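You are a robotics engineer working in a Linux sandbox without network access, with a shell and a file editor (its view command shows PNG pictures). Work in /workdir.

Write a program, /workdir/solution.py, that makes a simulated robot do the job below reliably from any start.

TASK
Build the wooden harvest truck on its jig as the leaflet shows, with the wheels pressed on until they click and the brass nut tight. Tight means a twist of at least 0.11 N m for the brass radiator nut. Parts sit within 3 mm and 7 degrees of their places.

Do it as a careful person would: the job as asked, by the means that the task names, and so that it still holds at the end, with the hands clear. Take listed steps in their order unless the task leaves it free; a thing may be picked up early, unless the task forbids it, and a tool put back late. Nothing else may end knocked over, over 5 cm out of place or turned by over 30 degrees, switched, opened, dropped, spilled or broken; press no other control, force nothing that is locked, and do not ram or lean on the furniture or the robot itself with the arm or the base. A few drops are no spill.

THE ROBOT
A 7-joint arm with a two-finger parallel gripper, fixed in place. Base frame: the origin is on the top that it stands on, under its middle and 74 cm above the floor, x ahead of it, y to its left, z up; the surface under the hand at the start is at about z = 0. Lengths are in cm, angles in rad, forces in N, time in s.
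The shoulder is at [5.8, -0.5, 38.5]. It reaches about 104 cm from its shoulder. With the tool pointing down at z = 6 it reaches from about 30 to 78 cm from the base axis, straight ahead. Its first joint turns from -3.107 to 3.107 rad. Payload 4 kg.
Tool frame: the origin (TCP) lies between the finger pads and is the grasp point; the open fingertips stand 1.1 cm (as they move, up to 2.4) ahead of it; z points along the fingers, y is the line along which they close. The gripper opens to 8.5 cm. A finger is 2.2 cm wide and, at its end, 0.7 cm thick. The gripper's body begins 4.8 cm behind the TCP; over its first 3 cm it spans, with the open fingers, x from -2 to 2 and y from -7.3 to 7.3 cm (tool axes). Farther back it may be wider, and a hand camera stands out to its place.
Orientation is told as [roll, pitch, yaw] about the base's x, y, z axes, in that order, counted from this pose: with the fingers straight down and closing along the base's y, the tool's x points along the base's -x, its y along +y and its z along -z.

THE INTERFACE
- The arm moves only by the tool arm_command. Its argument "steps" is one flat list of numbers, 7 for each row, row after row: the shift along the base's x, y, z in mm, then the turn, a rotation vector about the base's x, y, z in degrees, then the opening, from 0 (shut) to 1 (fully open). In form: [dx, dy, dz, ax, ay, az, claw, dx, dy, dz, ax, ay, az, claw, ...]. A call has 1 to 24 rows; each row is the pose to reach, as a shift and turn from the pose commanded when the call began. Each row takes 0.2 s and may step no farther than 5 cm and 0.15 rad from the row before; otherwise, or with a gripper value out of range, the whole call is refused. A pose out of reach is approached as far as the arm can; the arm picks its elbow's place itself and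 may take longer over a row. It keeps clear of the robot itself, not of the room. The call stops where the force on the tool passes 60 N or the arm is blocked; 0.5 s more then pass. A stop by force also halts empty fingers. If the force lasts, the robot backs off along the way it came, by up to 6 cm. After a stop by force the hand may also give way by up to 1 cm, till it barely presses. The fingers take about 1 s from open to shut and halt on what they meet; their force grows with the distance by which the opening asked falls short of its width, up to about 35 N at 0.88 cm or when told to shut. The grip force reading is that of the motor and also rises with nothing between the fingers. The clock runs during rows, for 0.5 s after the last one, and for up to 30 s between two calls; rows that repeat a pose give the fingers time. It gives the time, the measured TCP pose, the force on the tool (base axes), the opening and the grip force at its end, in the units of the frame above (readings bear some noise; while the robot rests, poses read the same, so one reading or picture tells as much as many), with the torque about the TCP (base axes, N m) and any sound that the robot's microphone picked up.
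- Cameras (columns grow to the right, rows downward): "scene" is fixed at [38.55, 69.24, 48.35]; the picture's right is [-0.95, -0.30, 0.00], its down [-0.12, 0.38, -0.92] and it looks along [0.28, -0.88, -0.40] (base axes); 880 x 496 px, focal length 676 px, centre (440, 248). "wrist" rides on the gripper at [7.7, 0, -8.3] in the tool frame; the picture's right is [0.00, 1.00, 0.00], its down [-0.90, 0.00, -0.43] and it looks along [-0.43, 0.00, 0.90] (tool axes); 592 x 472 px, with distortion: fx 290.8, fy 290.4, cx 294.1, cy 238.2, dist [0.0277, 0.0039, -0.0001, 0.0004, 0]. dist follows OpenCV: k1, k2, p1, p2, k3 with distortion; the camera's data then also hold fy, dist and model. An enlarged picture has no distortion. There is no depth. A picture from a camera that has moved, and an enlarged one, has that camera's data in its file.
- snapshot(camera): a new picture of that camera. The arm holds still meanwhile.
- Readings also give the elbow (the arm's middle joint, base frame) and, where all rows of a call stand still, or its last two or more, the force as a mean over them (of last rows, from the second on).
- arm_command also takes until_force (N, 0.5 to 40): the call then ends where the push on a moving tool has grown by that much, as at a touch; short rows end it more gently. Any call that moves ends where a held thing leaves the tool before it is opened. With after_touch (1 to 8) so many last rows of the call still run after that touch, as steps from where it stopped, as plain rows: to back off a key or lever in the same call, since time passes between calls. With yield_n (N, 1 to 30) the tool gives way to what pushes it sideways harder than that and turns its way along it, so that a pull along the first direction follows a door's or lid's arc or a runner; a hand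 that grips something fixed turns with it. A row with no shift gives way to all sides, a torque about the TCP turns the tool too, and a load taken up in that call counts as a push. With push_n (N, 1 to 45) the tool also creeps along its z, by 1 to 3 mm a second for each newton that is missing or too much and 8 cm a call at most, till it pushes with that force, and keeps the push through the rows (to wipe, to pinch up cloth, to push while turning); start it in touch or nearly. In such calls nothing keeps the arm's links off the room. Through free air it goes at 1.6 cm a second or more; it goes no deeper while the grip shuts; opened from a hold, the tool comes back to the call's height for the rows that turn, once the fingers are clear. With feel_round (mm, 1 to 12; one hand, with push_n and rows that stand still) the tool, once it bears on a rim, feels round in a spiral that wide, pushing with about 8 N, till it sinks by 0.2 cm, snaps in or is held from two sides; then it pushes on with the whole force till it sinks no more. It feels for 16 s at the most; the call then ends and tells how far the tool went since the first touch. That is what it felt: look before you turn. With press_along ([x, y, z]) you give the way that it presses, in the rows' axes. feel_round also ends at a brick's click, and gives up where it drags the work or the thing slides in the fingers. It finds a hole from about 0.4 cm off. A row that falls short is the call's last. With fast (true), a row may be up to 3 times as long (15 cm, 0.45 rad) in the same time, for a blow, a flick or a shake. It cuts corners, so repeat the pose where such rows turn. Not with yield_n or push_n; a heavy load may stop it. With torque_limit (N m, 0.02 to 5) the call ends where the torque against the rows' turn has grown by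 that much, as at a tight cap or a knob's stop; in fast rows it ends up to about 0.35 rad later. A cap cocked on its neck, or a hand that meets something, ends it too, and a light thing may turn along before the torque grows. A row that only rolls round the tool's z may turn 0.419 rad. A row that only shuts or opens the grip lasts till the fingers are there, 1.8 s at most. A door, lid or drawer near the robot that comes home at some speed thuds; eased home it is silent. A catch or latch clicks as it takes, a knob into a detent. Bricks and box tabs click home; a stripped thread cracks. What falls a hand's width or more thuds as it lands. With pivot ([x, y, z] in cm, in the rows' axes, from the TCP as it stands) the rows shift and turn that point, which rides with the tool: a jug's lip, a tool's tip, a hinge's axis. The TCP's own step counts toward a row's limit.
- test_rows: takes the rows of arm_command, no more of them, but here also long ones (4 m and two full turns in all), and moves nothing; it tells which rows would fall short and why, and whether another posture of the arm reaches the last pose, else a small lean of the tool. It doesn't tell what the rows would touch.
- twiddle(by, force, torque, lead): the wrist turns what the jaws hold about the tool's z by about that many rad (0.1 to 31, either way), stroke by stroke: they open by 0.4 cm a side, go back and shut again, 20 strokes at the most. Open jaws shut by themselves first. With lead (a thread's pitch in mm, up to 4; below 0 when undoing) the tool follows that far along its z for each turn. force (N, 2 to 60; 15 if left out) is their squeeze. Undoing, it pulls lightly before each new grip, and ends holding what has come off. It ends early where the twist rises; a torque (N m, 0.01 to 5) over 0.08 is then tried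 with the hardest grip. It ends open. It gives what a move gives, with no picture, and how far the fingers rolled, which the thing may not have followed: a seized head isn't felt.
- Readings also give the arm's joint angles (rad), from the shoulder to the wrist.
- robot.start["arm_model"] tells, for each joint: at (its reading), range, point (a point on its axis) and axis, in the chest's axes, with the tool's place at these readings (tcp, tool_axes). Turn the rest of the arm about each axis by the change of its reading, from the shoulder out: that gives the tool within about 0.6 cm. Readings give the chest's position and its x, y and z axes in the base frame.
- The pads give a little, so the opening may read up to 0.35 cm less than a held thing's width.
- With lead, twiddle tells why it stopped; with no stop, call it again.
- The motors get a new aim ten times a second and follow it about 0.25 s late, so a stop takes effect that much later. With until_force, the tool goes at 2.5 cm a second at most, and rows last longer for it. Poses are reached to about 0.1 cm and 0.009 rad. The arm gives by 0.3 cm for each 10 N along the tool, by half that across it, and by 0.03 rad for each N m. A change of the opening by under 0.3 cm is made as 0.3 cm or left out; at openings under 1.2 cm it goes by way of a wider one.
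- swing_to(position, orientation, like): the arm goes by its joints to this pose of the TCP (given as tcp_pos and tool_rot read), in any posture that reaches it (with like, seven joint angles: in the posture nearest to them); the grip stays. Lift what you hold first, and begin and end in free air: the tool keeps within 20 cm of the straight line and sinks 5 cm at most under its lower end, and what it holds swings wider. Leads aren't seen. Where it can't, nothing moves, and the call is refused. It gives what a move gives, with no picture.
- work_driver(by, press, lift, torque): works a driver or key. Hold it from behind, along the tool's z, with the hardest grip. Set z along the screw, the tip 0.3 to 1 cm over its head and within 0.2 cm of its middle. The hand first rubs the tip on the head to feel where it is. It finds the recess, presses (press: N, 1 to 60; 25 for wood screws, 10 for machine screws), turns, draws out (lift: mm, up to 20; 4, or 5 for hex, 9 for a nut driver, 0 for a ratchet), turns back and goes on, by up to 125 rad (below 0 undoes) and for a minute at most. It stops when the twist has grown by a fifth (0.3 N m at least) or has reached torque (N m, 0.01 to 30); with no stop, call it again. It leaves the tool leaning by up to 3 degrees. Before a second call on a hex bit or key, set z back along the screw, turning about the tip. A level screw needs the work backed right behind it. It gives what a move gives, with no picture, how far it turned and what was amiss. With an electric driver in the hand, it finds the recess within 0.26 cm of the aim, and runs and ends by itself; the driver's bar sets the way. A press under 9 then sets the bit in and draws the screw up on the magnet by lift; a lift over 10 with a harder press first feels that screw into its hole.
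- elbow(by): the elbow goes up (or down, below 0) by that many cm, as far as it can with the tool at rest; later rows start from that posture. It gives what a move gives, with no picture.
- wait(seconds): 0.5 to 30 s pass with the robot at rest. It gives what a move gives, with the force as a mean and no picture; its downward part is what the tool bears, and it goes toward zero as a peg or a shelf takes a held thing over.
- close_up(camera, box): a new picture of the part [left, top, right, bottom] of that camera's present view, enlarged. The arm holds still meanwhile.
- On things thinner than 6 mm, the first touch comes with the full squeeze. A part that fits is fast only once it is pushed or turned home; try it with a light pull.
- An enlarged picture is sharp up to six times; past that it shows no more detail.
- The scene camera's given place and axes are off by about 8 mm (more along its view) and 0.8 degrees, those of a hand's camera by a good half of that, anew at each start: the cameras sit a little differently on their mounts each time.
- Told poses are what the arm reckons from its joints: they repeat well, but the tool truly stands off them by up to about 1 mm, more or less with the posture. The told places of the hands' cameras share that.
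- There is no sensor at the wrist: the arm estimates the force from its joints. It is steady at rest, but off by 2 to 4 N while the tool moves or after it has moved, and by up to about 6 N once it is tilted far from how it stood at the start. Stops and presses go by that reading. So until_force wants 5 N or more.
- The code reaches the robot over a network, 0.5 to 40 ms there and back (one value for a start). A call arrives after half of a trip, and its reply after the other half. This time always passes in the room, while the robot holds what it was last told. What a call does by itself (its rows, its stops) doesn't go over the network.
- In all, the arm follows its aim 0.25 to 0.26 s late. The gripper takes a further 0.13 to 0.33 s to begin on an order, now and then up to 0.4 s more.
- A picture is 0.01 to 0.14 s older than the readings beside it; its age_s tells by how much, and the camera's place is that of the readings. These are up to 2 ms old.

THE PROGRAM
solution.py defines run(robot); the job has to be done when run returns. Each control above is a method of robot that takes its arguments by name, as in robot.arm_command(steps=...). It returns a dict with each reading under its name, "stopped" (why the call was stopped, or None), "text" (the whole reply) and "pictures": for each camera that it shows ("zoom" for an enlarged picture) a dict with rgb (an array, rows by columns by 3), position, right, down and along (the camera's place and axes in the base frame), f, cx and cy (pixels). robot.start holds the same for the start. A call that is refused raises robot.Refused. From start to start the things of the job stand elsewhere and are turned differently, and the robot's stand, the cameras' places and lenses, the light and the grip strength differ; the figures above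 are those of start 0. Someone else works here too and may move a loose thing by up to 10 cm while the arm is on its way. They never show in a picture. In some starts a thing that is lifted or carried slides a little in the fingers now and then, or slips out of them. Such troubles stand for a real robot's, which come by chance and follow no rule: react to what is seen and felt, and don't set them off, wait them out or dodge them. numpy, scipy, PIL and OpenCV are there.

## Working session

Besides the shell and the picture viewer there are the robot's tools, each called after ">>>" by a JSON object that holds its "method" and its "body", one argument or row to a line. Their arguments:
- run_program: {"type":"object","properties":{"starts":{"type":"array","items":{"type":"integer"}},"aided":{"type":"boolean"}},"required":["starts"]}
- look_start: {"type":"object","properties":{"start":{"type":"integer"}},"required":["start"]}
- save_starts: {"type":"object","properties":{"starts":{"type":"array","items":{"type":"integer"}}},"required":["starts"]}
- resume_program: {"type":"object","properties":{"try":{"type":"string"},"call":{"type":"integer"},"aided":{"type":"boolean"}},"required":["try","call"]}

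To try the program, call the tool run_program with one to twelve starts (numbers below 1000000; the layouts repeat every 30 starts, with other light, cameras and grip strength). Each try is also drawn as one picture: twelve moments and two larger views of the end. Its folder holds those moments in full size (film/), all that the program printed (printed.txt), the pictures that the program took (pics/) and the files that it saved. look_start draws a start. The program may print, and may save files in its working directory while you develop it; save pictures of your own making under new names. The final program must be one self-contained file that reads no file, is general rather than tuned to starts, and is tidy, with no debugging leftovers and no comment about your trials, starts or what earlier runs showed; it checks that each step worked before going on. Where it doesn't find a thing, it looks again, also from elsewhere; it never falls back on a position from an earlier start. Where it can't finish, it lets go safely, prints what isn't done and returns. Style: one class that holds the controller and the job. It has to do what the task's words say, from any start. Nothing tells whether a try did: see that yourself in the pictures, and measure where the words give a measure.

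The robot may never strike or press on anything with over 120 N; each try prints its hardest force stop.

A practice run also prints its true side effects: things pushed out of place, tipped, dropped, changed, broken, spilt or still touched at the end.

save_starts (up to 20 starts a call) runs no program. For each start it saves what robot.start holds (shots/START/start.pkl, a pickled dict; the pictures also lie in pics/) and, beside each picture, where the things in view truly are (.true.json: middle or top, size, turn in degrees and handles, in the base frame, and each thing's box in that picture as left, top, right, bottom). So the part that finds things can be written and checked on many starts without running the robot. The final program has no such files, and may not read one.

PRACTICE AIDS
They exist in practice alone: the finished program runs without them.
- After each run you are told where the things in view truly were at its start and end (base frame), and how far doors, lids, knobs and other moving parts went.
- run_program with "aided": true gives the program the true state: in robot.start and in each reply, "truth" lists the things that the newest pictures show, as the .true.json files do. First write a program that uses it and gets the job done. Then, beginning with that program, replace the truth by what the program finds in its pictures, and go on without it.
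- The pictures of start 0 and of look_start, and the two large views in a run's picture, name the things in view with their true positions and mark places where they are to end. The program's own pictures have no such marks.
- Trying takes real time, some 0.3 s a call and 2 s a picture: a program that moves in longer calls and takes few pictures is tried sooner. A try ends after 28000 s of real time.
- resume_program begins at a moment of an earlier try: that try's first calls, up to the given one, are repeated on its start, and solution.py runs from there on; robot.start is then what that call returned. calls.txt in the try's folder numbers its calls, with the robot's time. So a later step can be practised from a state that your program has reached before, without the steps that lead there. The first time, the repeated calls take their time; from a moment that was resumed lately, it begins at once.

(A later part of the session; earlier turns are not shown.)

```bash
cd /workdir && ls && ls dev dev/src runs && wc -l dev/src/*.py && cat dev/build.sh
```

```text
dev
pics
runs
shots
solution.py
start0
dev:
ba0.py
base.py
build.sh
cal.pkl
col.py
collect.py
diag.py
exp1.py
fitlib.py
full.py
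geo1.py
geo2.py
geo3.py
geo4.py
geo5.py
he0.npy
kin_test.py
lay.py
mont.py
phys1.py
plan_test.py
qual_test.py
src
survey_test.py
truthworld.py
vt.py

dev/src:
10_head.py
20_parts.py
30_arm.py
40_vision.py
45_find.py
47_survey.py
50_plan.py
60_job.py

runs:
002_start0
003_start0
004_start0
005_start9
006_start9
007_start0
007_start8
008_start31
008_start32
008_start34
008_start35
008_start37
008_start40
008_start42
008_start47
009_start31
010_start3
010_start6
010_start9
011_start3
012_start3
  226 dev/src/10_head.py
  162 dev/src/20_parts.py
  166 dev/src/30_arm.py
  118 dev/src/40_vision.py
  141 dev/src/45_find.py
   59 dev/src/47_survey.py
  106 dev/src/50_plan.py
  181 dev/src/60_job.py
 1159 total
#!/bin/bash
# usage: build.sh [extra dev file appended instead of the plain run()]
cd /workdir
cat dev/src/*.py > dev/full.py
if [ -n "$1" ]; then cat dev/full.py "$@" > solution.py; else cp dev/full.py solution.py; fi
```

```bash
cd /workdir && cat dev/src/10_head.py dev/src/20_parts.py
```

```text
"""Builds the wooden harvest truck on its jig, in the order of the leaflet.

Lengths are in cm and poses are 4 x 4 matrices. Parts are located by fitting their outlines to
pictures of the hand camera, which is first calibrated on the holes in the chassis.
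"""
from heapq import heappop, heappush
from itertools import product
from types import SimpleNamespace

import cv2
import numpy as np
from scipy.optimize import least_squares
from scipy.spatial.transform import Rotation

inv, norm, pi = np.linalg.inv, np.linalg.norm, np.pi


# Geometry.

def frame(at=(0, 0, 0), turn=(0, 0, 0)):
    """The pose with this origin and this rotation vector."""
    pose = np.eye(4)
    pose[:3, :3] = Rotation.from_rotvec(turn).as_matrix()
    pose[:3, 3] = at
    return pose


def about(axis, angle):
    """The turn about one of the axes, or a stack of them for an array of angles."""
    pose = np.tile(np.eye(4), np.shape(angle) + (1, 1))
    a, b = (axis + 1) % 3, (axis + 2) % 3
    pose[..., a, a] = pose[..., b, b] = np.cos(angle)
    pose[..., b, a], pose[..., a, b] = np.sin(angle), -np.sin(angle)
    return pose


def shifted(pose, shift):
    """The pose moved by a shift along the outer axes."""
    pose = np.array(pose)
    pose[..., :3, 3] += shift
    return pose


def flat(x=0.0, y=0.0, z=0.0, yaw=0.0):
    """An upright pose."""
    return shifted(about(2, yaw), (x, y, z))


def apply(pose, points):
    """The points, given in the frame of a pose (or of each pose of a stack), in the outer frame."""
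    origin = pose[..., None, :3, 3] if pose.ndim > 2 else pose[:3, 3]
    return np.asarray(points, float) @ np.swapaxes(pose[..., :3, :3], -1, -2) + origin


def turn_between(a, b):
    """The rotation vector, in the outer axes, that turns pose a into pose b."""
    return Rotation.from_matrix(b[:3, :3] @ a[:3, :3].T).as_rotvec()


def heading(pose):
    return np.arctan2(pose[1, 0], pose[0, 0])


def wrapped(angle):
    return (angle + pi) % (2 * pi) - pi


def rounded(corners, radius):
    """Points whose hull is that of the corners, grown by the radius."""
    around, up = np.meshgrid(np.arange(16) * pi / 8, np.linspace(-pi / 2, pi / 2, 9))
    ball = np.stack([np.cos(around) * np.cos(up), np.sin(around) * np.cos(up), np.sin(up)], -1)
    points = np.asarray(corners, float)[:, None] + radius * ball.reshape(-1, 3)
    return np.unique(points.reshape(-1, 3).round(6), axis=0)


def block(low, high, radius=0.0):
    """Points of a box, with rounded edges if a radius is given."""
    corners = np.array(list(product(*zip(np.add(low, radius), np.subtract(high, radius)))))
    return rounded(corners, radius) if radius else corners


def turned(profile, at=(0, 0, 0), axis=2, count=40):
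    """Points of a turned piece, from (radius, height) pairs along one of the axes."""
    angle = np.arange(count) * 2 * pi / count
    rings = [np.c_[r * np.cos(angle), r * np.sin(angle), np.full(count, h)] for r, h in profile]
    return np.roll(np.concatenate(rings), axis - 2, axis=1) + at


def box(low, high):
    """A solid box, as its pose and half sizes."""
    return flat(*np.add(low, high) / 2), np.subtract(high, low) / 2


def drum(radius, half_length, at, axis=2):
    """A solid cylinder along y or z, as its pose, radius and half length."""
    return flat(*at) @ about(0, (2 - axis) * pi / 2), np.array([radius, half_length])


def placed(pose, solids):
    return [(pose @ place, half) for place, half in solids]


def clearance(centres, radii, solids):
    """The least gap between the solids and each set of balls in a stack, up to 3 cm."""
    gap = np.full(len(centres), 3.0)
    low, high = (centres - radii[:, None]).min(1), (centres + radii[:, None]).max(1)
    for pose, half in solids:
        reach = np.abs(pose[:3, :3]) @ half[[0, -2, -1]] + 3
        near = ((low < pose[:3, 3] + reach) & (high > pose[:3, 3] - reach)).all(1)
        local = np.abs((centres[near] - pose[:3, 3]) @ pose[:3, :3])
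        if len(half) == 2:
            local = np.stack([np.hypot(local[..., 0], local[..., 1]), local[..., 2]], -1)
        out = local - half
        distance = norm(np.maximum(out, 0), axis=-1) + np.minimum(out.max(-1), 0)
        gap[near] = np.minimum(gap[near], (distance - radii).min(-1))
    return gap


def hidden(eye, points, solids):
    """Which of the points lie behind one of the solids, seen from the eye."""
    covered = np.zeros(len(points), bool)
    for pose, half in solids:
        origin = (eye - pose[:3, 3]) @ pose[:3, :3]
        ways = (points - eye) @ pose[:3, :3] + 1e-9
        a, b = (half[[0, -2, -1]] - origin) / ways, (-half[[0, -2, -1]] - origin) / ways
        enter, leave = np.minimum(a, b).max(1).clip(0), np.maximum(a, b).min(1).clip(None, 1)
        inside = enter < leave
        if len(half) == 2:
            nearest = np.clip(-ways[:, :2] @ origin[:2] / (ways[:, :2] ** 2).sum(1), enter, leave)
            inside &= norm(origin[:2] + nearest[:, None] * ways[:, :2], axis=1) < half[0]
        covered |= inside
    return covered


def grown(solids, by):
    return [(pose, half + by) for pose, half in solids]


# The robot.

UP = np.array([0.0, 0.0, 1.0])
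TOOL_DOWN = np.diag([-1.0, 1.0, -1.0, 1.0])
FULL_OPENING, SPARE = 8.5, 1.6
SHOULDER = np.array([6.0, 0.0, 38.5])
UPPER_ARM, FOREARM, HAND = 42.08, 31.43, 30.95
SHOULDER_OFFSET, ELBOW_OFFSET = -1.17, 1.28
JOINT_LOW = np.array([-3.05, -2.2, -3.05, 0.2, -3.05, -2.04, -3.05])
JOINT_HIGH = np.array([3.05, 2.2, 3.05, 2.53, 3.05, 2.04, 3.05])
CAMERA_TILT = 0.445
CAMERA = flat(7.7, 0, -8.3) @ about(1, -CAMERA_TILT) @ about(2, pi / 2)
SWIVELS = np.array([0, 0.3, -0.3, 0.6, -0.6, 1.0, -1.0])
STAND = [box((-10.5, -13.5, 6.5), (12.7, 21.5, 10.5)), drum(10, 3.5, (0, 0, 3.5)),
         drum(4, 40, (-5, 17.5, 50)), drum(6.5, 17, (6, 0, 27))]


def fingertip(width):
    """How far the fingertips stand ahead of the TCP at this opening."""
    return np.sqrt(5.75 ** 2 - (width / 2 - 0.55) ** 2) - 3.3


def hand_balls(width):
    """Balls (x, y, z, radius) that fill the hand at this opening, in the tool frame."""
    tip, inner = fingertip(width), width / 2
    pad = [(x, inner + y, tip - z, 0.1) for x, y, z in product((-1, 0, 1), (0.1, 0.65), (0.1, 0.9, 1.8, 2.7, 3.65))]
    back = [(x, inner + 0.95, tip - z, 0.5) for x, z in product((-0.4, 0.4), (1.1, 2.0, 3.0))]
    swing = np.array([inner - 0.55, tip + 3.3])
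    links = [(x, 1.32 + share * swing[0], -7.7 + share * swing[1], 0.65)
             for x, share in product((-1.35, 0, 1.35), (0.4, 0.7, 1.0))]
    outer = [(0, inner + 1.7, tip - 4.2, 1.1), (0, inner + 2, tip - 6.2, 1.3), (0, 5.3, -7.5, 2)]
    finger = np.array(pad + back + links + outer)
    palm = [(x, y, -6, 1.2) for x, y in product((-1, 1), (-1.2, 1.2))]
    body = [(0, 0, -10.5, 4.3), (0, 0, -15, 5.1), (0, 0, -20, 5.1), (0, 0, -25, 5.3), (0, 0, -HAND, 6.5),
            (-4.8, -1, -8.9, 2), (-4.8, 1, -8.9, 2), (-4.8, 0, -11.5, 2.4), (8.3, 0, -9.8, 2.9),
            (6.3, -3, -15.5, 3), (6.3, 0, -15.5, 3), (6.3, 3, -15.5, 3)]
    return np.concatenate([finger, finger * [1, -1, 1, 1], palm, body])


def hand_solids(width):
    """What of the hand may block its camera's view at this opening, in the tool frame."""
    tip, inner = fingertip(width), width / 2
    link = flat(0, 1.32, -7.7) @ about(0, -np.arctan2(inner - 0.55, tip + 3.3))
    finger = [box((-1.2, inner - 0.04, tip - 3.9), (1.2, inner + 0.9, tip + 0.1)),
              box((-1.4, inner + 0.5, tip - 5), (1.4, inner + 1.7, tip - 0.2))]
    finger += placed(link, [box((-2.05, -0.55, 0), (2.05, 4, 6.4))])
    return finger + placed(about(2, pi), finger) + [box((-2.2, -3, -9), (2.2, 3, -4.5))]


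def arm_frames(joints):
    """The poses of the elbow and of the tool for a stack of joint angles."""
    q = np.moveaxis(joints, -1, 0)
    upper = flat(*SHOULDER) @ about(2, q[0]) @ about(1, q[1]) @ flat(y=SHOULDER_OFFSET) @ about(2, -q[2])
    elbow = upper @ flat(0, ELBOW_OFFSET, UPPER_ARM) @ about(1, q[3])
    wrist = elbow @ flat(z=FOREARM) @ about(2, -q[4]) @ about(1, q[5]) @ about(2, -q[6])
    return elbow, wrist @ flat(z=HAND, yaw=pi)


def arm_joints(poses, swivel):
    """Joint angles for a stack of tool poses with the third joint given; NaN where out of reach."""
    x, y, z = np.moveaxis(poses[..., :3, 3] - HAND * poses[..., :3, 2] - SHOULDER, -1, 0)
    cos, sin = np.cos(swivel), np.sin(swivel)
    a, b = 2 * UPPER_ARM * FOREARM, -2 * SHOULDER_OFFSET * FOREARM * sin
    c = (x * x + y * y + z * z - UPPER_ARM ** 2 - FOREARM ** 2 - SHOULDER_OFFSET ** 2 - ELBOW_OFFSET ** 2
         - 2 * SHOULDER_OFFSET * ELBOW_OFFSET * cos)
    with np.errstate(invalid='ignore'):
        bend = np.arctan2(b, a) + np.arccos(c / np.hypot(a, b))
        ahead = cos * FOREARM * np.sin(bend) + sin * ELBOW_OFFSET
        aside = cos * ELBOW_OFFSET - sin * FOREARM * np.sin(bend) + SHOULDER_OFFSET
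        out = np.sqrt(x * x + y * y - aside * aside)
    turn = np.arctan2(y, x) - np.arctan2(aside, out)
    lean = np.arctan2(out, z) - np.arctan2(ahead, UPPER_ARM + FOREARM * np.cos(bend))
    forearm = about(2, turn) @ about(1, lean) @ about(2, -swivel) @ about(1, bend)
    wrist = np.swapaxes(forearm, -1, -2) @ poses @ about(2, pi)
    side = np.where(wrist[..., 0, 2] < -0.7 * np.abs(wrist[..., 1, 2]), -1, 1)
    return np.stack([turn, lean, np.broadcast_to(swivel, turn.shape), bend,
                     -np.arctan2(side * wrist[..., 1, 2], side * wrist[..., 0, 2]),
                     side * np.arccos(np.clip(wrist[..., 2, 2], -1, 1)),
                     -np.arctan2(side * wrist[..., 2, 1], -side * wrist[..., 2, 0])], -1)


def strain(joints):
    """How awkward each posture of a stack is; infinite where the arm cannot take it."""
    room = np.minimum(joints - JOINT_LOW, JOINT_HIGH - joints)
    cost = np.abs(joints[..., 2]) + 4 * (np.maximum(0.35 - room, 0) ** 2).sum(-1) / 0.35
    cost += 3 * np.maximum(0.3 - np.abs(joints[..., 5]), 0)
    return np.where((room > 0.04).all(-1), cost, np.inf)


# The work. An outline is a set of points with, for a flat mark, the way that it faces. A colour is
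# the range of log(red / green), log(blue / green) and log(brightness), less those of the table.

TILTS = np.radians(np.arange(-64, 65, 8))
ONCE, TWICE, ROUND = about(2, [0]), about(2, [0, pi]), about(2, np.arange(24) * pi / 12)
BOTH, ACROSS = (0, pi), (pi / 2, -pi / 2)


def body(points):
    return np.asarray(points, float), None


def mark(corners, facing):
    corners = np.asarray(corners, float)
    return np.concatenate(np.linspace(corners, np.roll(corners, 1, 0), 12)), np.asarray(facing, float)


def top(half_x, half_y, z, x=0.0):
    return mark([(x + a * half_x, b * half_y, z) for a, b in ((1, 1), (1, -1), (-1, -1), (-1, 1))], UP)


def ring(radius, at, axis=2, side=1):
    return turned([(radius, 0)], at, axis), side * np.eye(3)[axis]


def pegs(spacing):
    return [body(turned([(0.3, -0.05), (0.3, -0.86), (0.16, -1.1)], (x, 0, 0), count=16)) for x in (spacing, -spacing)]


def grips(width, low, lead, spots=(0,), yaws=(0,), cost=0.0):
    """Tool poses, in the frame of a part, whose fingertips reach down to the height low.

    The fingers close along y, turned by each of the yaws; they bear on the spots across that line,
    about lead behind their tips, and are tilted about it in every way.
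    """
    poses, costs = [], []
    for yaw, spot, tilt in product(yaws, spots, TILTS):
        tip = flat(spot - lead * np.sin(tilt), 0, low + 1.1 * abs(np.sin(tilt)))
        poses.append(about(2, yaw) @ tip @ about(1, tilt) @ TOOL_DOWN @ flat(z=-fingertip(width)))
        costs.append(cost + 0.3 * abs(spot) + abs(tilt))
    return SimpleNamespace(width=width, poses=np.array(poses), costs=np.array(costs))


def kind(name, colour, outlines, solids, symmetries=ONCE, entry=(0, 0, 0), holds=()):
    """A kind of thing; entry leads from its place on the truck to where it is just clear of it."""
    points = outlines[0][0]
    low, high = points.min(0), points.max(0)
    whole = np.concatenate([points for points, _ in outlines])
    skin = whole[np.unique((whole @ rounded([(0, 0, 0)], 1).T).argmax(0))]
    return SimpleNamespace(name=name, colour=np.array(colour), outlines=outlines, solids=solids, symmetries=symmetries,
                           patches=outlines[:1], skin=skin, entry=np.array(entry, float), grips=holds,
                           middle=(low + high) / 2, size=high - low)


def assembly(base, members):
    """A kind of thing together with the parts, given as (kind, place), that stand on it."""
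    outlines = [(apply(place, points), facing if facing is None else place[:3, :3] @ facing)
                for member, place in members for points, facing in member.outlines]
    solids = [solid for member, place in members for solid in placed(place, member.solids)]
    return SimpleNamespace(**{**vars(base), 'outlines': base.outlines + outlines, 'solids': base.solids + solids})


TEAL = [(-0.9, -0.3), (-0.1, 0.4), (-2.2, 0.4)]
DARK = [(-0.2, 0.08), (-0.1, 0.3), (-2.6, -0.7)]
PALE = [(-0.12, 0.0), (0.055, 0.25), (-0.3, 0.6)]

WHEEL = kind(
    'wheel', DARK,
    [body(turned([(2.25, -0.8), (2.5, -0.55), (2.5, 0.55), (2.25, 0.8)], axis=1))]
    + [ring(radius, (0, 0.8 * side, 0), 1, side) for radius, side in product((1.9, 1.42, 0.5), (1, -1))],
    [drum(2.5, 0.55, (0, 0, 0), axis=1), drum(2.25, 0.8, (0, 0, 0), axis=1)],
    np.concatenate([turn @ about(1, np.arange(36) * pi / 18) for turn in TWICE]), (0, 1.5, 0),
    [grips(5.0, -0.9, 0.9, (0.4, -0.4), ACROSS[:1])])
CAB = kind(
    'cab', TEAL,
    [body(rounded([(x, y, z) for y in (-2.58, 2.58) for x, z in
                   ((-2.48, 0.3), (2.48, 0.3), (2.48, 6.28), (-1.5, 6.28), (-2.48, 3.7))], 0.32)),
     mark([(2.81, -1.6, 4.4), (2.81, 1.6, 4.4), (2.81, 1.6, 5.75), (2.81, -1.6, 5.75)], (1, 0, 0)),
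     mark([(-2.72, -2.3, 4.1), (-2.72, 2.3, 4.1), (-1.93, 2.3, 6.1), (-1.93, -2.3, 6.1)], (-0.93, 0, 0.37))]
    + [mark([(x, 2.91 * side, z) for x, z in ((-2.08, 3.9), (-1.27, 5.9), (1.91, 5.9), (1.91, 3.9))], (0, side, 0))
       for side in (1, -1)],
    [box((-2.8, -2.9, 0), (2.8, 2.9, 4.2)), box((-1.9, -2.9, 3), (2.8, 2.9, 6.6))], ONCE, (0, 0, 1.3),
    [grips(5.8, 3.5, 1.2, (0, 1.2, -1.2), BOTH), grips(5.6, 1.2, 1.0, (1.6, -1.6), ACROSS, cost=1)])
GRILLE = kind(
    'grille', [(-0.15, 0.0), (0.08, 0.3), (-1.0, 0.3)],
    [body(block((-2.8, -0.4, 0), (2.8, 0.4, 3.2), 0.22))] + pegs(1.4),
    [box((-2.8, -0.4, 0), (2.8, 0.4, 3.2))], ONCE, (0, 0, 1.1),
    [grips(0.8, 1.4, 0.8, (0, 1.5, -1.5), BOTH), grips(5.6, 1.2, 0.9, (0,), ACROSS, cost=1)])
HOOD = kind(
    'hood', TEAL, [body(block((-3.2, -2.4, 0), (3.2, 2.4, 3.4), 0.72)), ring(0.34, (-1.2, 0, 3.4))],
    [(flat(z=1.7), np.array([2.9, 2.1, 1.4]) + bulge) for bulge in 0.3 * np.eye(3)], ONCE, (0, 0, 4.2),
    [grips(4.8, 1.7, 0.5, (0, 1.3, -1.3), BOTH), grips(4.8, 0.8, 0.9, (0, 1.3, -1.3), BOTH, cost=-0.1),
     grips(6.4, 0.8, 0.9, (0,), ACROSS, cost=0.5)])
NUT = kind(
    'nut', [(0.0, 0.35), (-1.7, -0.5), (-1.6, 0.2)],
    [body(turned([(1.036, 0), (1.036, 1.09), (0.8, 1.57)])), ring(0.8, (0, 0, 1.57))],
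    [drum(1.04, 0.55, (0, 0, 0.55)), drum(0.8, 0.8, (0, 0, 0.8))], ROUND, (0, 0, 0.8), [grips(2.08, 0.3, 0.3)])
BALE = kind(
    'bale', [(0.0, 0.14), (-0.65, -0.25), (-0.55, 0.3)],
    [body(block((-4, -1.9, 0), (4, 1.9, 1.6), 0.32)), ring(0.35, (2, 0, 1.6)), ring(0.35, (-2, 0, 1.6))],
    [box((-4, -1.9, 0), (4, 1.9, 1.6))], TWICE, (0, 0, 2.9),
    [grips(3.8, 0.4, 0.4, (0, 2.3, -2.3)), grips(8.0, 0.4, 0.4, (0,), ACROSS[:1], cost=2)])
SIDE = kind(
    'side', [(0.16, 0.42), (-0.55, -0.15), (-1.6, -0.2)],
    [body(block((-4.2, -0.19, 0), (4.2, 0.19, 2.8), 0.08)), top(4.18, 0.17, 2.77)]
    + [body(block((x - 0.35, -0.35, 0), (x + 0.35, 0.35, 2.8), 0.08)) for x in (-2.9, 0, 2.9)] + pegs(2.9),
    [box((-4.2, -0.19, 0), (4.2, 0.19, 2.8))] + [box((x - 0.35, -0.35, 0), (x + 0.35, 0.35, 2.8)) for x in (-2.9, 0, 2.9)],
    TWICE, (0, 0, 1.1), [grips(0.7, 1.95, 0.4, (0, 2.9, -2.9))])
TAILGATE = kind(
    'tailgate', [(-0.08, 0.0), (0.02, 0.15), (-0.1, 0.6)],
    [body(block((-2.8, -0.35, 0), (2.8, 0.35, 2.6), 0.16)), top(2.78, 0.33, 2.52)] + pegs(1.2),
    [box((-2.8, -0.35, 0), (2.8, 0.35, 2.6))], TWICE, (0, 0, 1.1),
    [grips(0.7, 1.75, 0.4, (0, 1.5, -1.5)), grips(5.6, 1.0, 0.8, (0,), ACROSS[:1], cost=1)])
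ORANGE, WHITE = (
    kind(name, colour,
         [body(turned([(1.75 * (1 - abs(z) ** 3.33) ** 0.3, 1.525 * (1 + z)) for z in np.sin(np.linspace(-1.5, 1.5, 19))])),
          ring(0.49, (0, 0, 3.02)), ring(0.22, (0, 0, 3.9))],
         [drum(1.75, 0.9, (0, 0, 1.52)), drum(1.2, 1.52, (0, 0, 1.52)), drum(0.25, 0.45, (0, 0, 3.45))], ROUND, (0, 0, 1.3),
         [grips(3.55, 1.33, 0.3), grips(3.55, 0.6, 0.9, cost=-0.1)])
    for name, colour in (('orange pumpkin', [(0.42, 1.1), (-1.1, -0.2), (-1.6, 0.1)]), ('white pumpkin', PALE)))

# The frame of the chassis lies in the middle of its deck, with x toward the tailgate.
DECK_HEIGHT = 4.2
PINS = [(-8.3, 4.2), (-5.5, 1.3), (-2.1, 1.3), (0.3, 1.3), (4.4, 2.9), (8.4, 2.9)]
AXLES = [(x, side) for side in (1, -1) for x in (-7.3, 6.9)]
CHASSIS = kind(
    'chassis', [(0.05, 0.2), (-0.12, 0.06), (-1.0, -0.3)],
    [top(11.7, 3, 0)]
    + [ring(0.31, (x, side * y, 0)) for x, y in ((-10.9, 1.4), (3.5, 2.45), (9.3, 2.45), (11.15, 1.2)) for side in (1, -1)]
    + [body(turned([(0.3, 0), (0.3, height - 0.24), (0.17, height)], (x, 0, 0), count=16)) for x, height in PINS],
    [box((-11.7, -3, -4.2), (11.7, 3, 0)), box((-2.2, -3.9, -4.2), (2.2, 3.9, -0.3)),
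     box((-12.7, -1.6, -4.2), (12.7, 1.6, -0.3)), box((-15, -1.6, -4.2), (15, 1.6, -3.4))]
    + [drum(0.3, height / 2, (x, 0, height / 2)) for x, height in PINS]
    + [drum(0.3, 0.9, (x, 3.9 * side, -0.7), axis=1) for x, side in AXLES])
TABLE, WALL = box((-200, -200, -10), (200, 200, -DECK_HEIGHT)), box((-200, 44, -10), (200, 60, 200))
LEAFLET = kind(
    'leaflet', PALE, [mark([(-21, -9.65, 0.2), (21, -9.65, 0.2), (21, 3.7, 26.5), (-21, 3.7, 26.5)], (0, -0.89, 0.45))],
    [box((-21, -9.65, 0), (21, 9.65, 0.3)), (flat(0, -2.9, 13.3) @ about(0, -0.47), np.array([21, 0.2, 14.9]))])

# The racks, and where the parts stand in them.
WHEEL_SLOTS = [(WHEEL, flat(0, y, 3.3)) for y in (-6, -2, 2, 6)]
PANEL_SLOTS = [(part, flat(0, y, 1.8)) for part, y in ((GRILLE, 5.7), (TAILGATE, 1.9), (SIDE, -1.9), (SIDE, -5.7))]
WHEEL_RACK = kind('wheel rack', DARK, [top(3.2, 8.2, 1.3)], [box((-3.2, -8.2, 0), (3.2, 8.2, 1.3))], TWICE)
WHEEL_RACK.patches = [body(apply(slot, WHEEL.outlines[0][0])) for _, slot in WHEEL_SLOTS]
PANEL_RACK = kind('panel rack', [(0.06, 0.42), (-0.55, -0.07), (-1.6, 0.2)], [top(5.6, 7.5, 1.8)],
                  [box((-5.6, -7.5, 0), (5.6, 7.5, 1.8))])

# The leaflet's steps: each part, and its place in the frame of the chassis.
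STEPS = [(WHEEL, flat(x, 4.1 * side, -0.7, 0 if side > 0 else pi)) for x, side in AXLES] + [
    (CAB, flat(-0.9)), (GRILLE, flat(-10.9, yaw=pi / 2)), (HOOD, flat(-7.1)), (NUT, flat(-8.3, 0, 3.4)),
    (BALE, flat(6.4)), (SIDE, flat(6.4, 2.45)), (SIDE, flat(6.4, -2.45)), (TAILGATE, flat(11.15, yaw=pi / 2)),
    (ORANGE, flat(4.4, 0, 1.6)), (WHITE, flat(8.4, 0, 1.6))]

# How far a fit may be expected to move a pose: along x, y and z, then about them.
ON_TABLE = np.array([1, 1, 0.03, 0.003, 0.003, 0.5])
GRIPPED = np.array([0.04, 0.1, 0.04, 0.006, 0.03, 0.01])
SLID = np.array([0.5, 0.1, 0.5, 0.01, 0.2, 0.02])
LEVEL = np.array([1, 1, 0.5, 0.01, 0.01, 0.1])
NEARLY = np.array([0.1, 0.1, 0.1, 0.003, 0.003, 0.005])
FREE = np.array([1, 1, 1, 0.1, 0.1, 0.1])
```

```bash
cd /workdir && cat dev/src/30_arm.py dev/src/40_vision.py
```

```text
class Setback(Exception):
    """A step did not work out as planned."""


class Impasse(Exception):
    """The job cannot be finished."""


class Part(SimpleNamespace):
    """A thing on the table: its kind, its pose and, once it is fitted, its place on the truck."""

    __eq__ = object.__eq__
    place, lost = None, False


class TruckBuilder:
    """Controls the robot and does the job."""

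    def __init__(self, robot):
        self.robot = robot
        self.now = robot.start
        self.aimed = self.tool()
        self.claw = 1.0
        self.mount_error = np.eye(4)
        self.chassis = None
        self.table = 0.0
        self.screens = list(STAND)
        self.parts = []
        self.held = self.width = self.gripped = self.in_hand = None

    # Moving the arm.

    def call(self, control, **arguments):
        try:
            self.now = getattr(self.robot, control)(**arguments)
        except self.robot.Refused as refusal:
            raise Setback(str(refusal))
        return self.now['stopped']

    def tool(self):
        pose = flat(*self.now['tcp_pos'])
        pose[:3, :3] = Rotation.from_euler('xyz', self.now['tool_rot']).as_matrix()
        return pose @ TOOL_DOWN

    def opening(self):
        return min(self.now['opening'], FULL_OPENING)

    def feel(self, pose, step=2.0, **options):
        """Moves the tool straight toward a pose, by rows of about this step; tells what stopped it."""
        start = self.aimed
        by, turn = pose[:3, 3] - start[:3, 3], turn_between(start, pose)
        count = int(np.clip(np.ceil(max(norm(by) / step, norm(turn) / 0.1)), 1, 24))
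        rows = [[*10 * by * share, *np.degrees(turn) * share, self.claw] for share in np.arange(1, count + 1) / count]
        stopped = self.call('arm_command', steps=np.ravel(rows).tolist(), **options)
        self.aimed = pose
        if stopped and "row's line" in stopped:
            self.aimed = shifted(pose, by * (self.tool() - pose)[:3, 3].dot(by) / by.dot(by))
        elif stopped or norm((self.tool() - pose)[:3, 3]) > 0.6:
            self.aimed = self.tool()
            stopped = stopped or 'the arm falls short'
        return stopped

    def move(self, pose, step=2.0, **options):
        """Moves the tool straight to a pose, through free air."""
        stopped = self.feel(pose, step, **options)
        if stopped:
            raise Setback(stopped)

    def open(self, width):
        self.claw = float(np.clip(width / FULL_OPENING, 0, 1))
        self.feel(self.aimed)

    def obstacles(self, but=(), table=True):
        """The solids of everything whose place is known."""
        fixed = [] if self.chassis is None else placed(self.chassis, [WALL] + [TABLE] * table + CHASSIS.solids)
        return fixed + self.screens + [solid for part in self.parts if part not in (self.held, *but) and not part.lost
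                                       for solid in placed(part.pose, part.kind.solids)]

    def load(self):
        """Balls that fill the hand and what it holds, in the tool frame."""
        balls = hand_balls(self.opening())
        if self.held:
            balls = np.r_[balls, np.c_[apply(self.in_hand, self.held.kind.skin), np.zeros(len(self.held.kind.skin))]]
        return balls

    def room(self, joints):
        """The gap between the room and the arm with its load, for each posture of a stack."""
        elbow, tool = arm_frames(joints)
        balls = self.load()
        centres = np.concatenate([apply(tool, balls[:, :3]), apply(elbow, np.outer([0, 10, 20], UP))], 1)
        return clearance(centres, np.r_[balls[:, 3], 6, 5.5, 5.5], self.obstacles())

    def posture(self, pose):
        """The easiest joint angles for a pose."""
        options = arm_joints(pose[None], SWIVELS)
        cost = strain(options) + 0.05 * np.abs(options - self.now['joint angles']).sum(1)
        cost[np.isfinite(cost)] += 5 * np.maximum(1 - self.room(options[np.isfinite(cost)]), 0)
        if np.isinf(cost.min()):
            raise Setback('a pose is out of reach')
        return options[cost.argmin()]

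    def way_is_clear(self, start, end):
        """Whether the joints can go straight from one posture to another."""
        ends = arm_frames(np.array([start, end]))[1][:, :3, 3]
        count = int(norm(ends[1] - ends[0]) / 1.5 + np.abs(end - start).max() / 0.1) + 3
        joints = np.linspace(start, end, count)
        path = arm_frames(joints)[1][:, :3, 3]
        if norm(path - np.linspace(*ends, count), axis=1).max() > 14 or path[:, 2].min() < ends[:, 2].min() - 3:
            return False
        gap = self.room(joints)
        leeway = [gap[k] - 0.15 + 0.2 * norm(path - path[k], axis=1) for k in (0, -1)]
        return (gap >= np.minimum(2.0, np.minimum(*leeway))).all()

    def route(self, start, end):
        """The shortest clear chain of postures from start to end, by way of raised ones."""
        stops = []
        for joints in (start, end):
            pose = arm_frames(joints)[1]
            raised = [shifted(pose, way * far) for way in (UP, -pose[:3, 2]) for far in (4, 9, 18, 30)]
            stops += list(arm_joints(np.array(raised), joints[2]))
        for share, height in product((0.25, 0.5, 0.75), (10, 18, 36)):
            between = arm_frames(start + share * (end - start))[1]
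            between[2, 3] = height
            stops.append(arm_joints(between, 0.0))
            if self.chassis is not None:
                between[:2, 3] = (between[:2, 3] + self.chassis[:2, 3]) / 2
                stops.append(arm_joints(between, 0.0))
        stops = np.array(stops)[np.isfinite(strain(np.array(stops)))]
        stops = np.r_[[start, end], stops[self.room(stops) >= 2.0]]
        places = arm_frames(stops)[1][:, :3, 3]
        queue, reached = [(0.0, [0])], set()
        while queue:
            length, chain = heappop(queue)
            last = chain[-1]
            if last in reached or (last and not self.way_is_clear(stops[chain[-2]], stops[last])):
                continue
            if last == 1:
                return stops[chain[1:]]
            reached.add(last)
            legs = 10 + norm(places - places[last], axis=1) + 6 * np.abs(stops - stops[last]).max(1)
            for stop in set(range(len(stops))) - reached:
                heappush(queue, (length + legs[stop], chain + [stop]))
        raise Setback('there is no clear way')

    def travel(self, pose):
        """Takes the tool to a pose in free air, round everything that is known."""
        route = self.route(np.array(self.now['joint angles']), self.posture(pose))
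        for stop, joints in zip([*arm_frames(route[:-1])[1], pose], route):
            angles = Rotation.from_matrix((stop @ TOOL_DOWN)[:3, :3]).as_euler('xyz')
            stopped = self.call('swing_to', position=stop[:3, 3].tolist(), orientation=angles.tolist(), like=joints.tolist())
            self.aimed = self.tool() if stopped else stop
            if stopped:
                raise Setback(stopped)
        self.call('wait', seconds=0.5)

    def above(self, pose):
        """The lowest pose over this one at which the hand and its load are in free air."""
        poses = np.array([shifted(pose, UP * height) for height in np.arange(1.5, 12, 0.75)])
        poses = poses[np.isfinite(strain(arm_joints(poses[:, None], SWIVELS)).min(1))]
        if not len(poses):
            raise Setback('a pose is out of reach')
        balls = self.load()
        gap = clearance(apply(poses, balls[:, :3]), balls[:, 3], self.obstacles())
        return poses[np.minimum(gap, 2.3).argmax()]

    # Seeing.

    def view_of(self, picture):
        axes = Rotation.from_matrix(np.transpose([picture[way] for way in ('right', 'down', 'along')]))
        told = frame(self.now['tcp_pos'], axes.as_rotvec()) @ flat(*-inv(CAMERA)[:3, 3])
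        shades = cv2.GaussianBlur(np.log(picture['rgb'].astype(np.float32) + 8), (0, 0), 0.8)
        tints = shades @ np.float32([[1, 0, 1 / 3], [-1, -1, 1 / 3], [0, 1, 1 / 3]])
        return SimpleNamespace(told=told, pose=told @ self.mount_error, focal=picture['f'], tints=tints,
                               centre=np.array([picture['cx'], picture['cy']]) - 0.5,
                               hand=placed(self.tool(), hand_solids(self.opening())))

    def look(self, at=None, span=0.0):
        """A picture of the hand camera: its whole view, or enlarged to this span round a point."""
        lens = self.robot.start['pictures']['wrist']
        size = np.array(lens['rgb'].shape[1::-1])
        middle = half = size / 2
        if at is not None:
            x, y, z = apply(inv(self.tool() @ CAMERA), at)
            half = half * np.clip(lens['f'] * span / max(z, 1) / size[1], 1 / 6, 1)
            middle = np.clip(np.add([lens['cx'], lens['cy']], lens['f'] * np.array([x, y]) / max(z, 1)), half, size - half)
        edges = np.r_[middle - half, middle + half].astype(int).tolist()
        return self.view_of(self.robot.close_up(camera='wrist', box=edges)['pictures']['zoom'])

    @staticmethod
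    def project(view, points):
        """The pixels of points, and the number of pixels to a cm there."""
        local = (points - view.pose[:3, 3]) @ view.pose[:3, :3]
        scale = view.focal / np.maximum(local[..., 2:], 0.1)
        return view.centre + scale * local[..., :2], scale

    @staticmethod
    def sample(image, pixels):
        """The values of an image at rows of pixels; zero outside it."""
        pixels = pixels.astype(np.float32)
        return cv2.remap(image, pixels[..., 0], pixels[..., 1], cv2.INTER_LINEAR)

    def in_sight(self, view, points, solids):
        pixels = self.project(view, points)[0]
        seen = ((pixels > 3) & (pixels < np.array(view.tints.shape[1::-1]) - 4)).all(1)
        seen[seen] = ~hidden(view.pose[:3, 3], points[seen], view.hand + solids)
        return seen

    def trace(self, view, outlines, pose, spacing):
        """Points along the outlines of a thing as it is seen, and their outward normals in the picture."""
        found, normals = [np.zeros((0, 3))], [np.zeros((0, 2))]
        for points, facing in outlines:
            points = apply(pose, points)
            points = points[(points - view.pose[:3, 3]) @ view.pose[:3, 2] > 2]
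            sight = view.pose[:3, 3] - points.sum(0) / max(len(points), 1)
            if len(points) < 4 or (facing is not None and pose[:3, :3] @ facing @ sight < 0.15 * norm(sight)):
                continue
            pixels = self.project(view, points)[0]
            first = cv2.convexHull(pixels.astype(np.float32), returnPoints=False)[:, 0]
            second = np.roll(first, -1)
            sides = pixels[second] - pixels[first]
            lengths = norm(sides, axis=1) + 1e-9
            count = max(int(lengths.sum() / spacing), 14)
            along = (np.arange(count) + 0.5) / count * lengths.sum()
            k = np.searchsorted(np.cumsum(lengths), along)
            back = (np.cumsum(lengths)[k] - along) / lengths[k]
            found.append(points[second[k]] + (points[first[k]] - points[second[k]]) * back[:, None])
            normals.append(sides[k, ::-1] * [1, -1] / lengths[k, None])
        return np.concatenate(found), np.concatenate(normals)

    def match(self, view, thing, pose, reach, solids):
        """Finds the edges within reach of a thing's outlines.

        Gives the points of the thing that have one, the planes through the camera in which they are
        seen (as normals in the camera's frame), and how many points were in sight.
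        """
        points, normals = self.trace(view, thing.outlines, pose, 5)
        seen = self.in_sight(view, points, solids + placed(pose, grown(thing.solids, -0.14)))
        points, normals = points[seen], normals[seen]
        if len(points) < 3:
            return points[:0], points[:0], 0
        pixels, scale = self.project(view, points)
        span = max(reach * np.median(scale), 1.5)
        steps = np.arange(-np.ceil(span) - 1, np.ceil(span) + 1.1, 0.5)
        across = pixels[:, None] + steps[:, None] * normals[:, None]
        left, centre, right = (self.sample(view.tints, across + aside * normals[:, None, ::-1] * [1, -1]) for aside in (-2, 0, 2))
        profile = (left + centre + right) * [0.5, 0.5, 0.33]
        slope = norm(profile[:, 2:] - profile[:, :-2], axis=2)
        noise = 0.012 + 1.3 * np.convolve(norm((left - right) * [0.5, 0.5, 0.33], axis=2).mean(1), np.full(3, 1 / 3), 'same')
        before, peak, after = slope[:, :-2], slope[:, 1:-1], slope[:, 2:]
        worth = np.sqrt(peak) * np.exp(-0.5 * (steps[2:-2] / span) ** 2) * ((peak >= before) & (peak > after) & (peak > noise[:, None]))
        row, k = np.arange(len(points)), worth.argmax(1)
        bend = np.minimum(before - 2 * peak + after, -1e-6)[row, k]
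        offset = steps[2:-2][k] + 0.25 * (before - after)[row, k] / bend
        planes = np.c_[normals, -((normals * (pixels - view.centre)).sum(1) + offset) / view.focal]
        good = worth[row, k] > 0
        return apply(inv(pose), points[good]), (planes / norm(planes, axis=1, keepdims=True))[good], len(points)

    def fit(self, views, thing, pose, leeway, reach=0.4, axes=np.eye(4), solids=()):
        """Fits a thing's pose to the edges in pictures; gives it and the share of the outline that agrees.

        The leeway, along and about the given axes, tells how firmly the first guess is held.
        """
        pivot = shifted(axes, apply(pose, thing.middle) - axes[:3, 3])
        local, step, quality = inv(pivot) @ pose, np.zeros(6), 0.0
        grain = max(0.012, 0.25 / min(self.project(view, pivot[:3, 3])[1][0] for view in views))
        for reach in np.geomspace(reach, min(reach, 0.06), 4):
            matches = [self.match(view, thing, pose, reach, list(solids)) for view in views]
            points = np.concatenate([found for found, _, _ in matches])
            if len(points) < 10:
                return pose, 0.0
            normals = np.concatenate([planes @ view.pose[:3, :3].T for view, (_, planes, _) in zip(views, matches)])
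            eyes = np.concatenate([np.tile(view.pose[:3, 3], (len(found), 1)) for view, (found, _, _) in zip(views, matches)])
            for _ in range(5):
                miss = ((apply(pose, points) - eyes) * normals).sum(1)
                ways = normals @ pivot[:3, :3]
                slopes = np.c_[ways, np.cross(apply(local, points), ways)]
                weights = 60 / max(len(miss), 60) / (grain ** 2 + (reach / 4) ** 2 + miss ** 2 * 2)
                step -= np.linalg.solve((slopes.T * weights) @ slopes + np.diag(leeway ** -2.0),
                                        (slopes.T * weights) @ miss + step / leeway ** 2)
                pose = pivot @ frame(step[:3], step[3:]) @ local
            quality = (np.abs(miss) < 0.04 + 2 * grain).sum() / max(sum(count for _, _, count in matches), 24)
        return pose, quality
```

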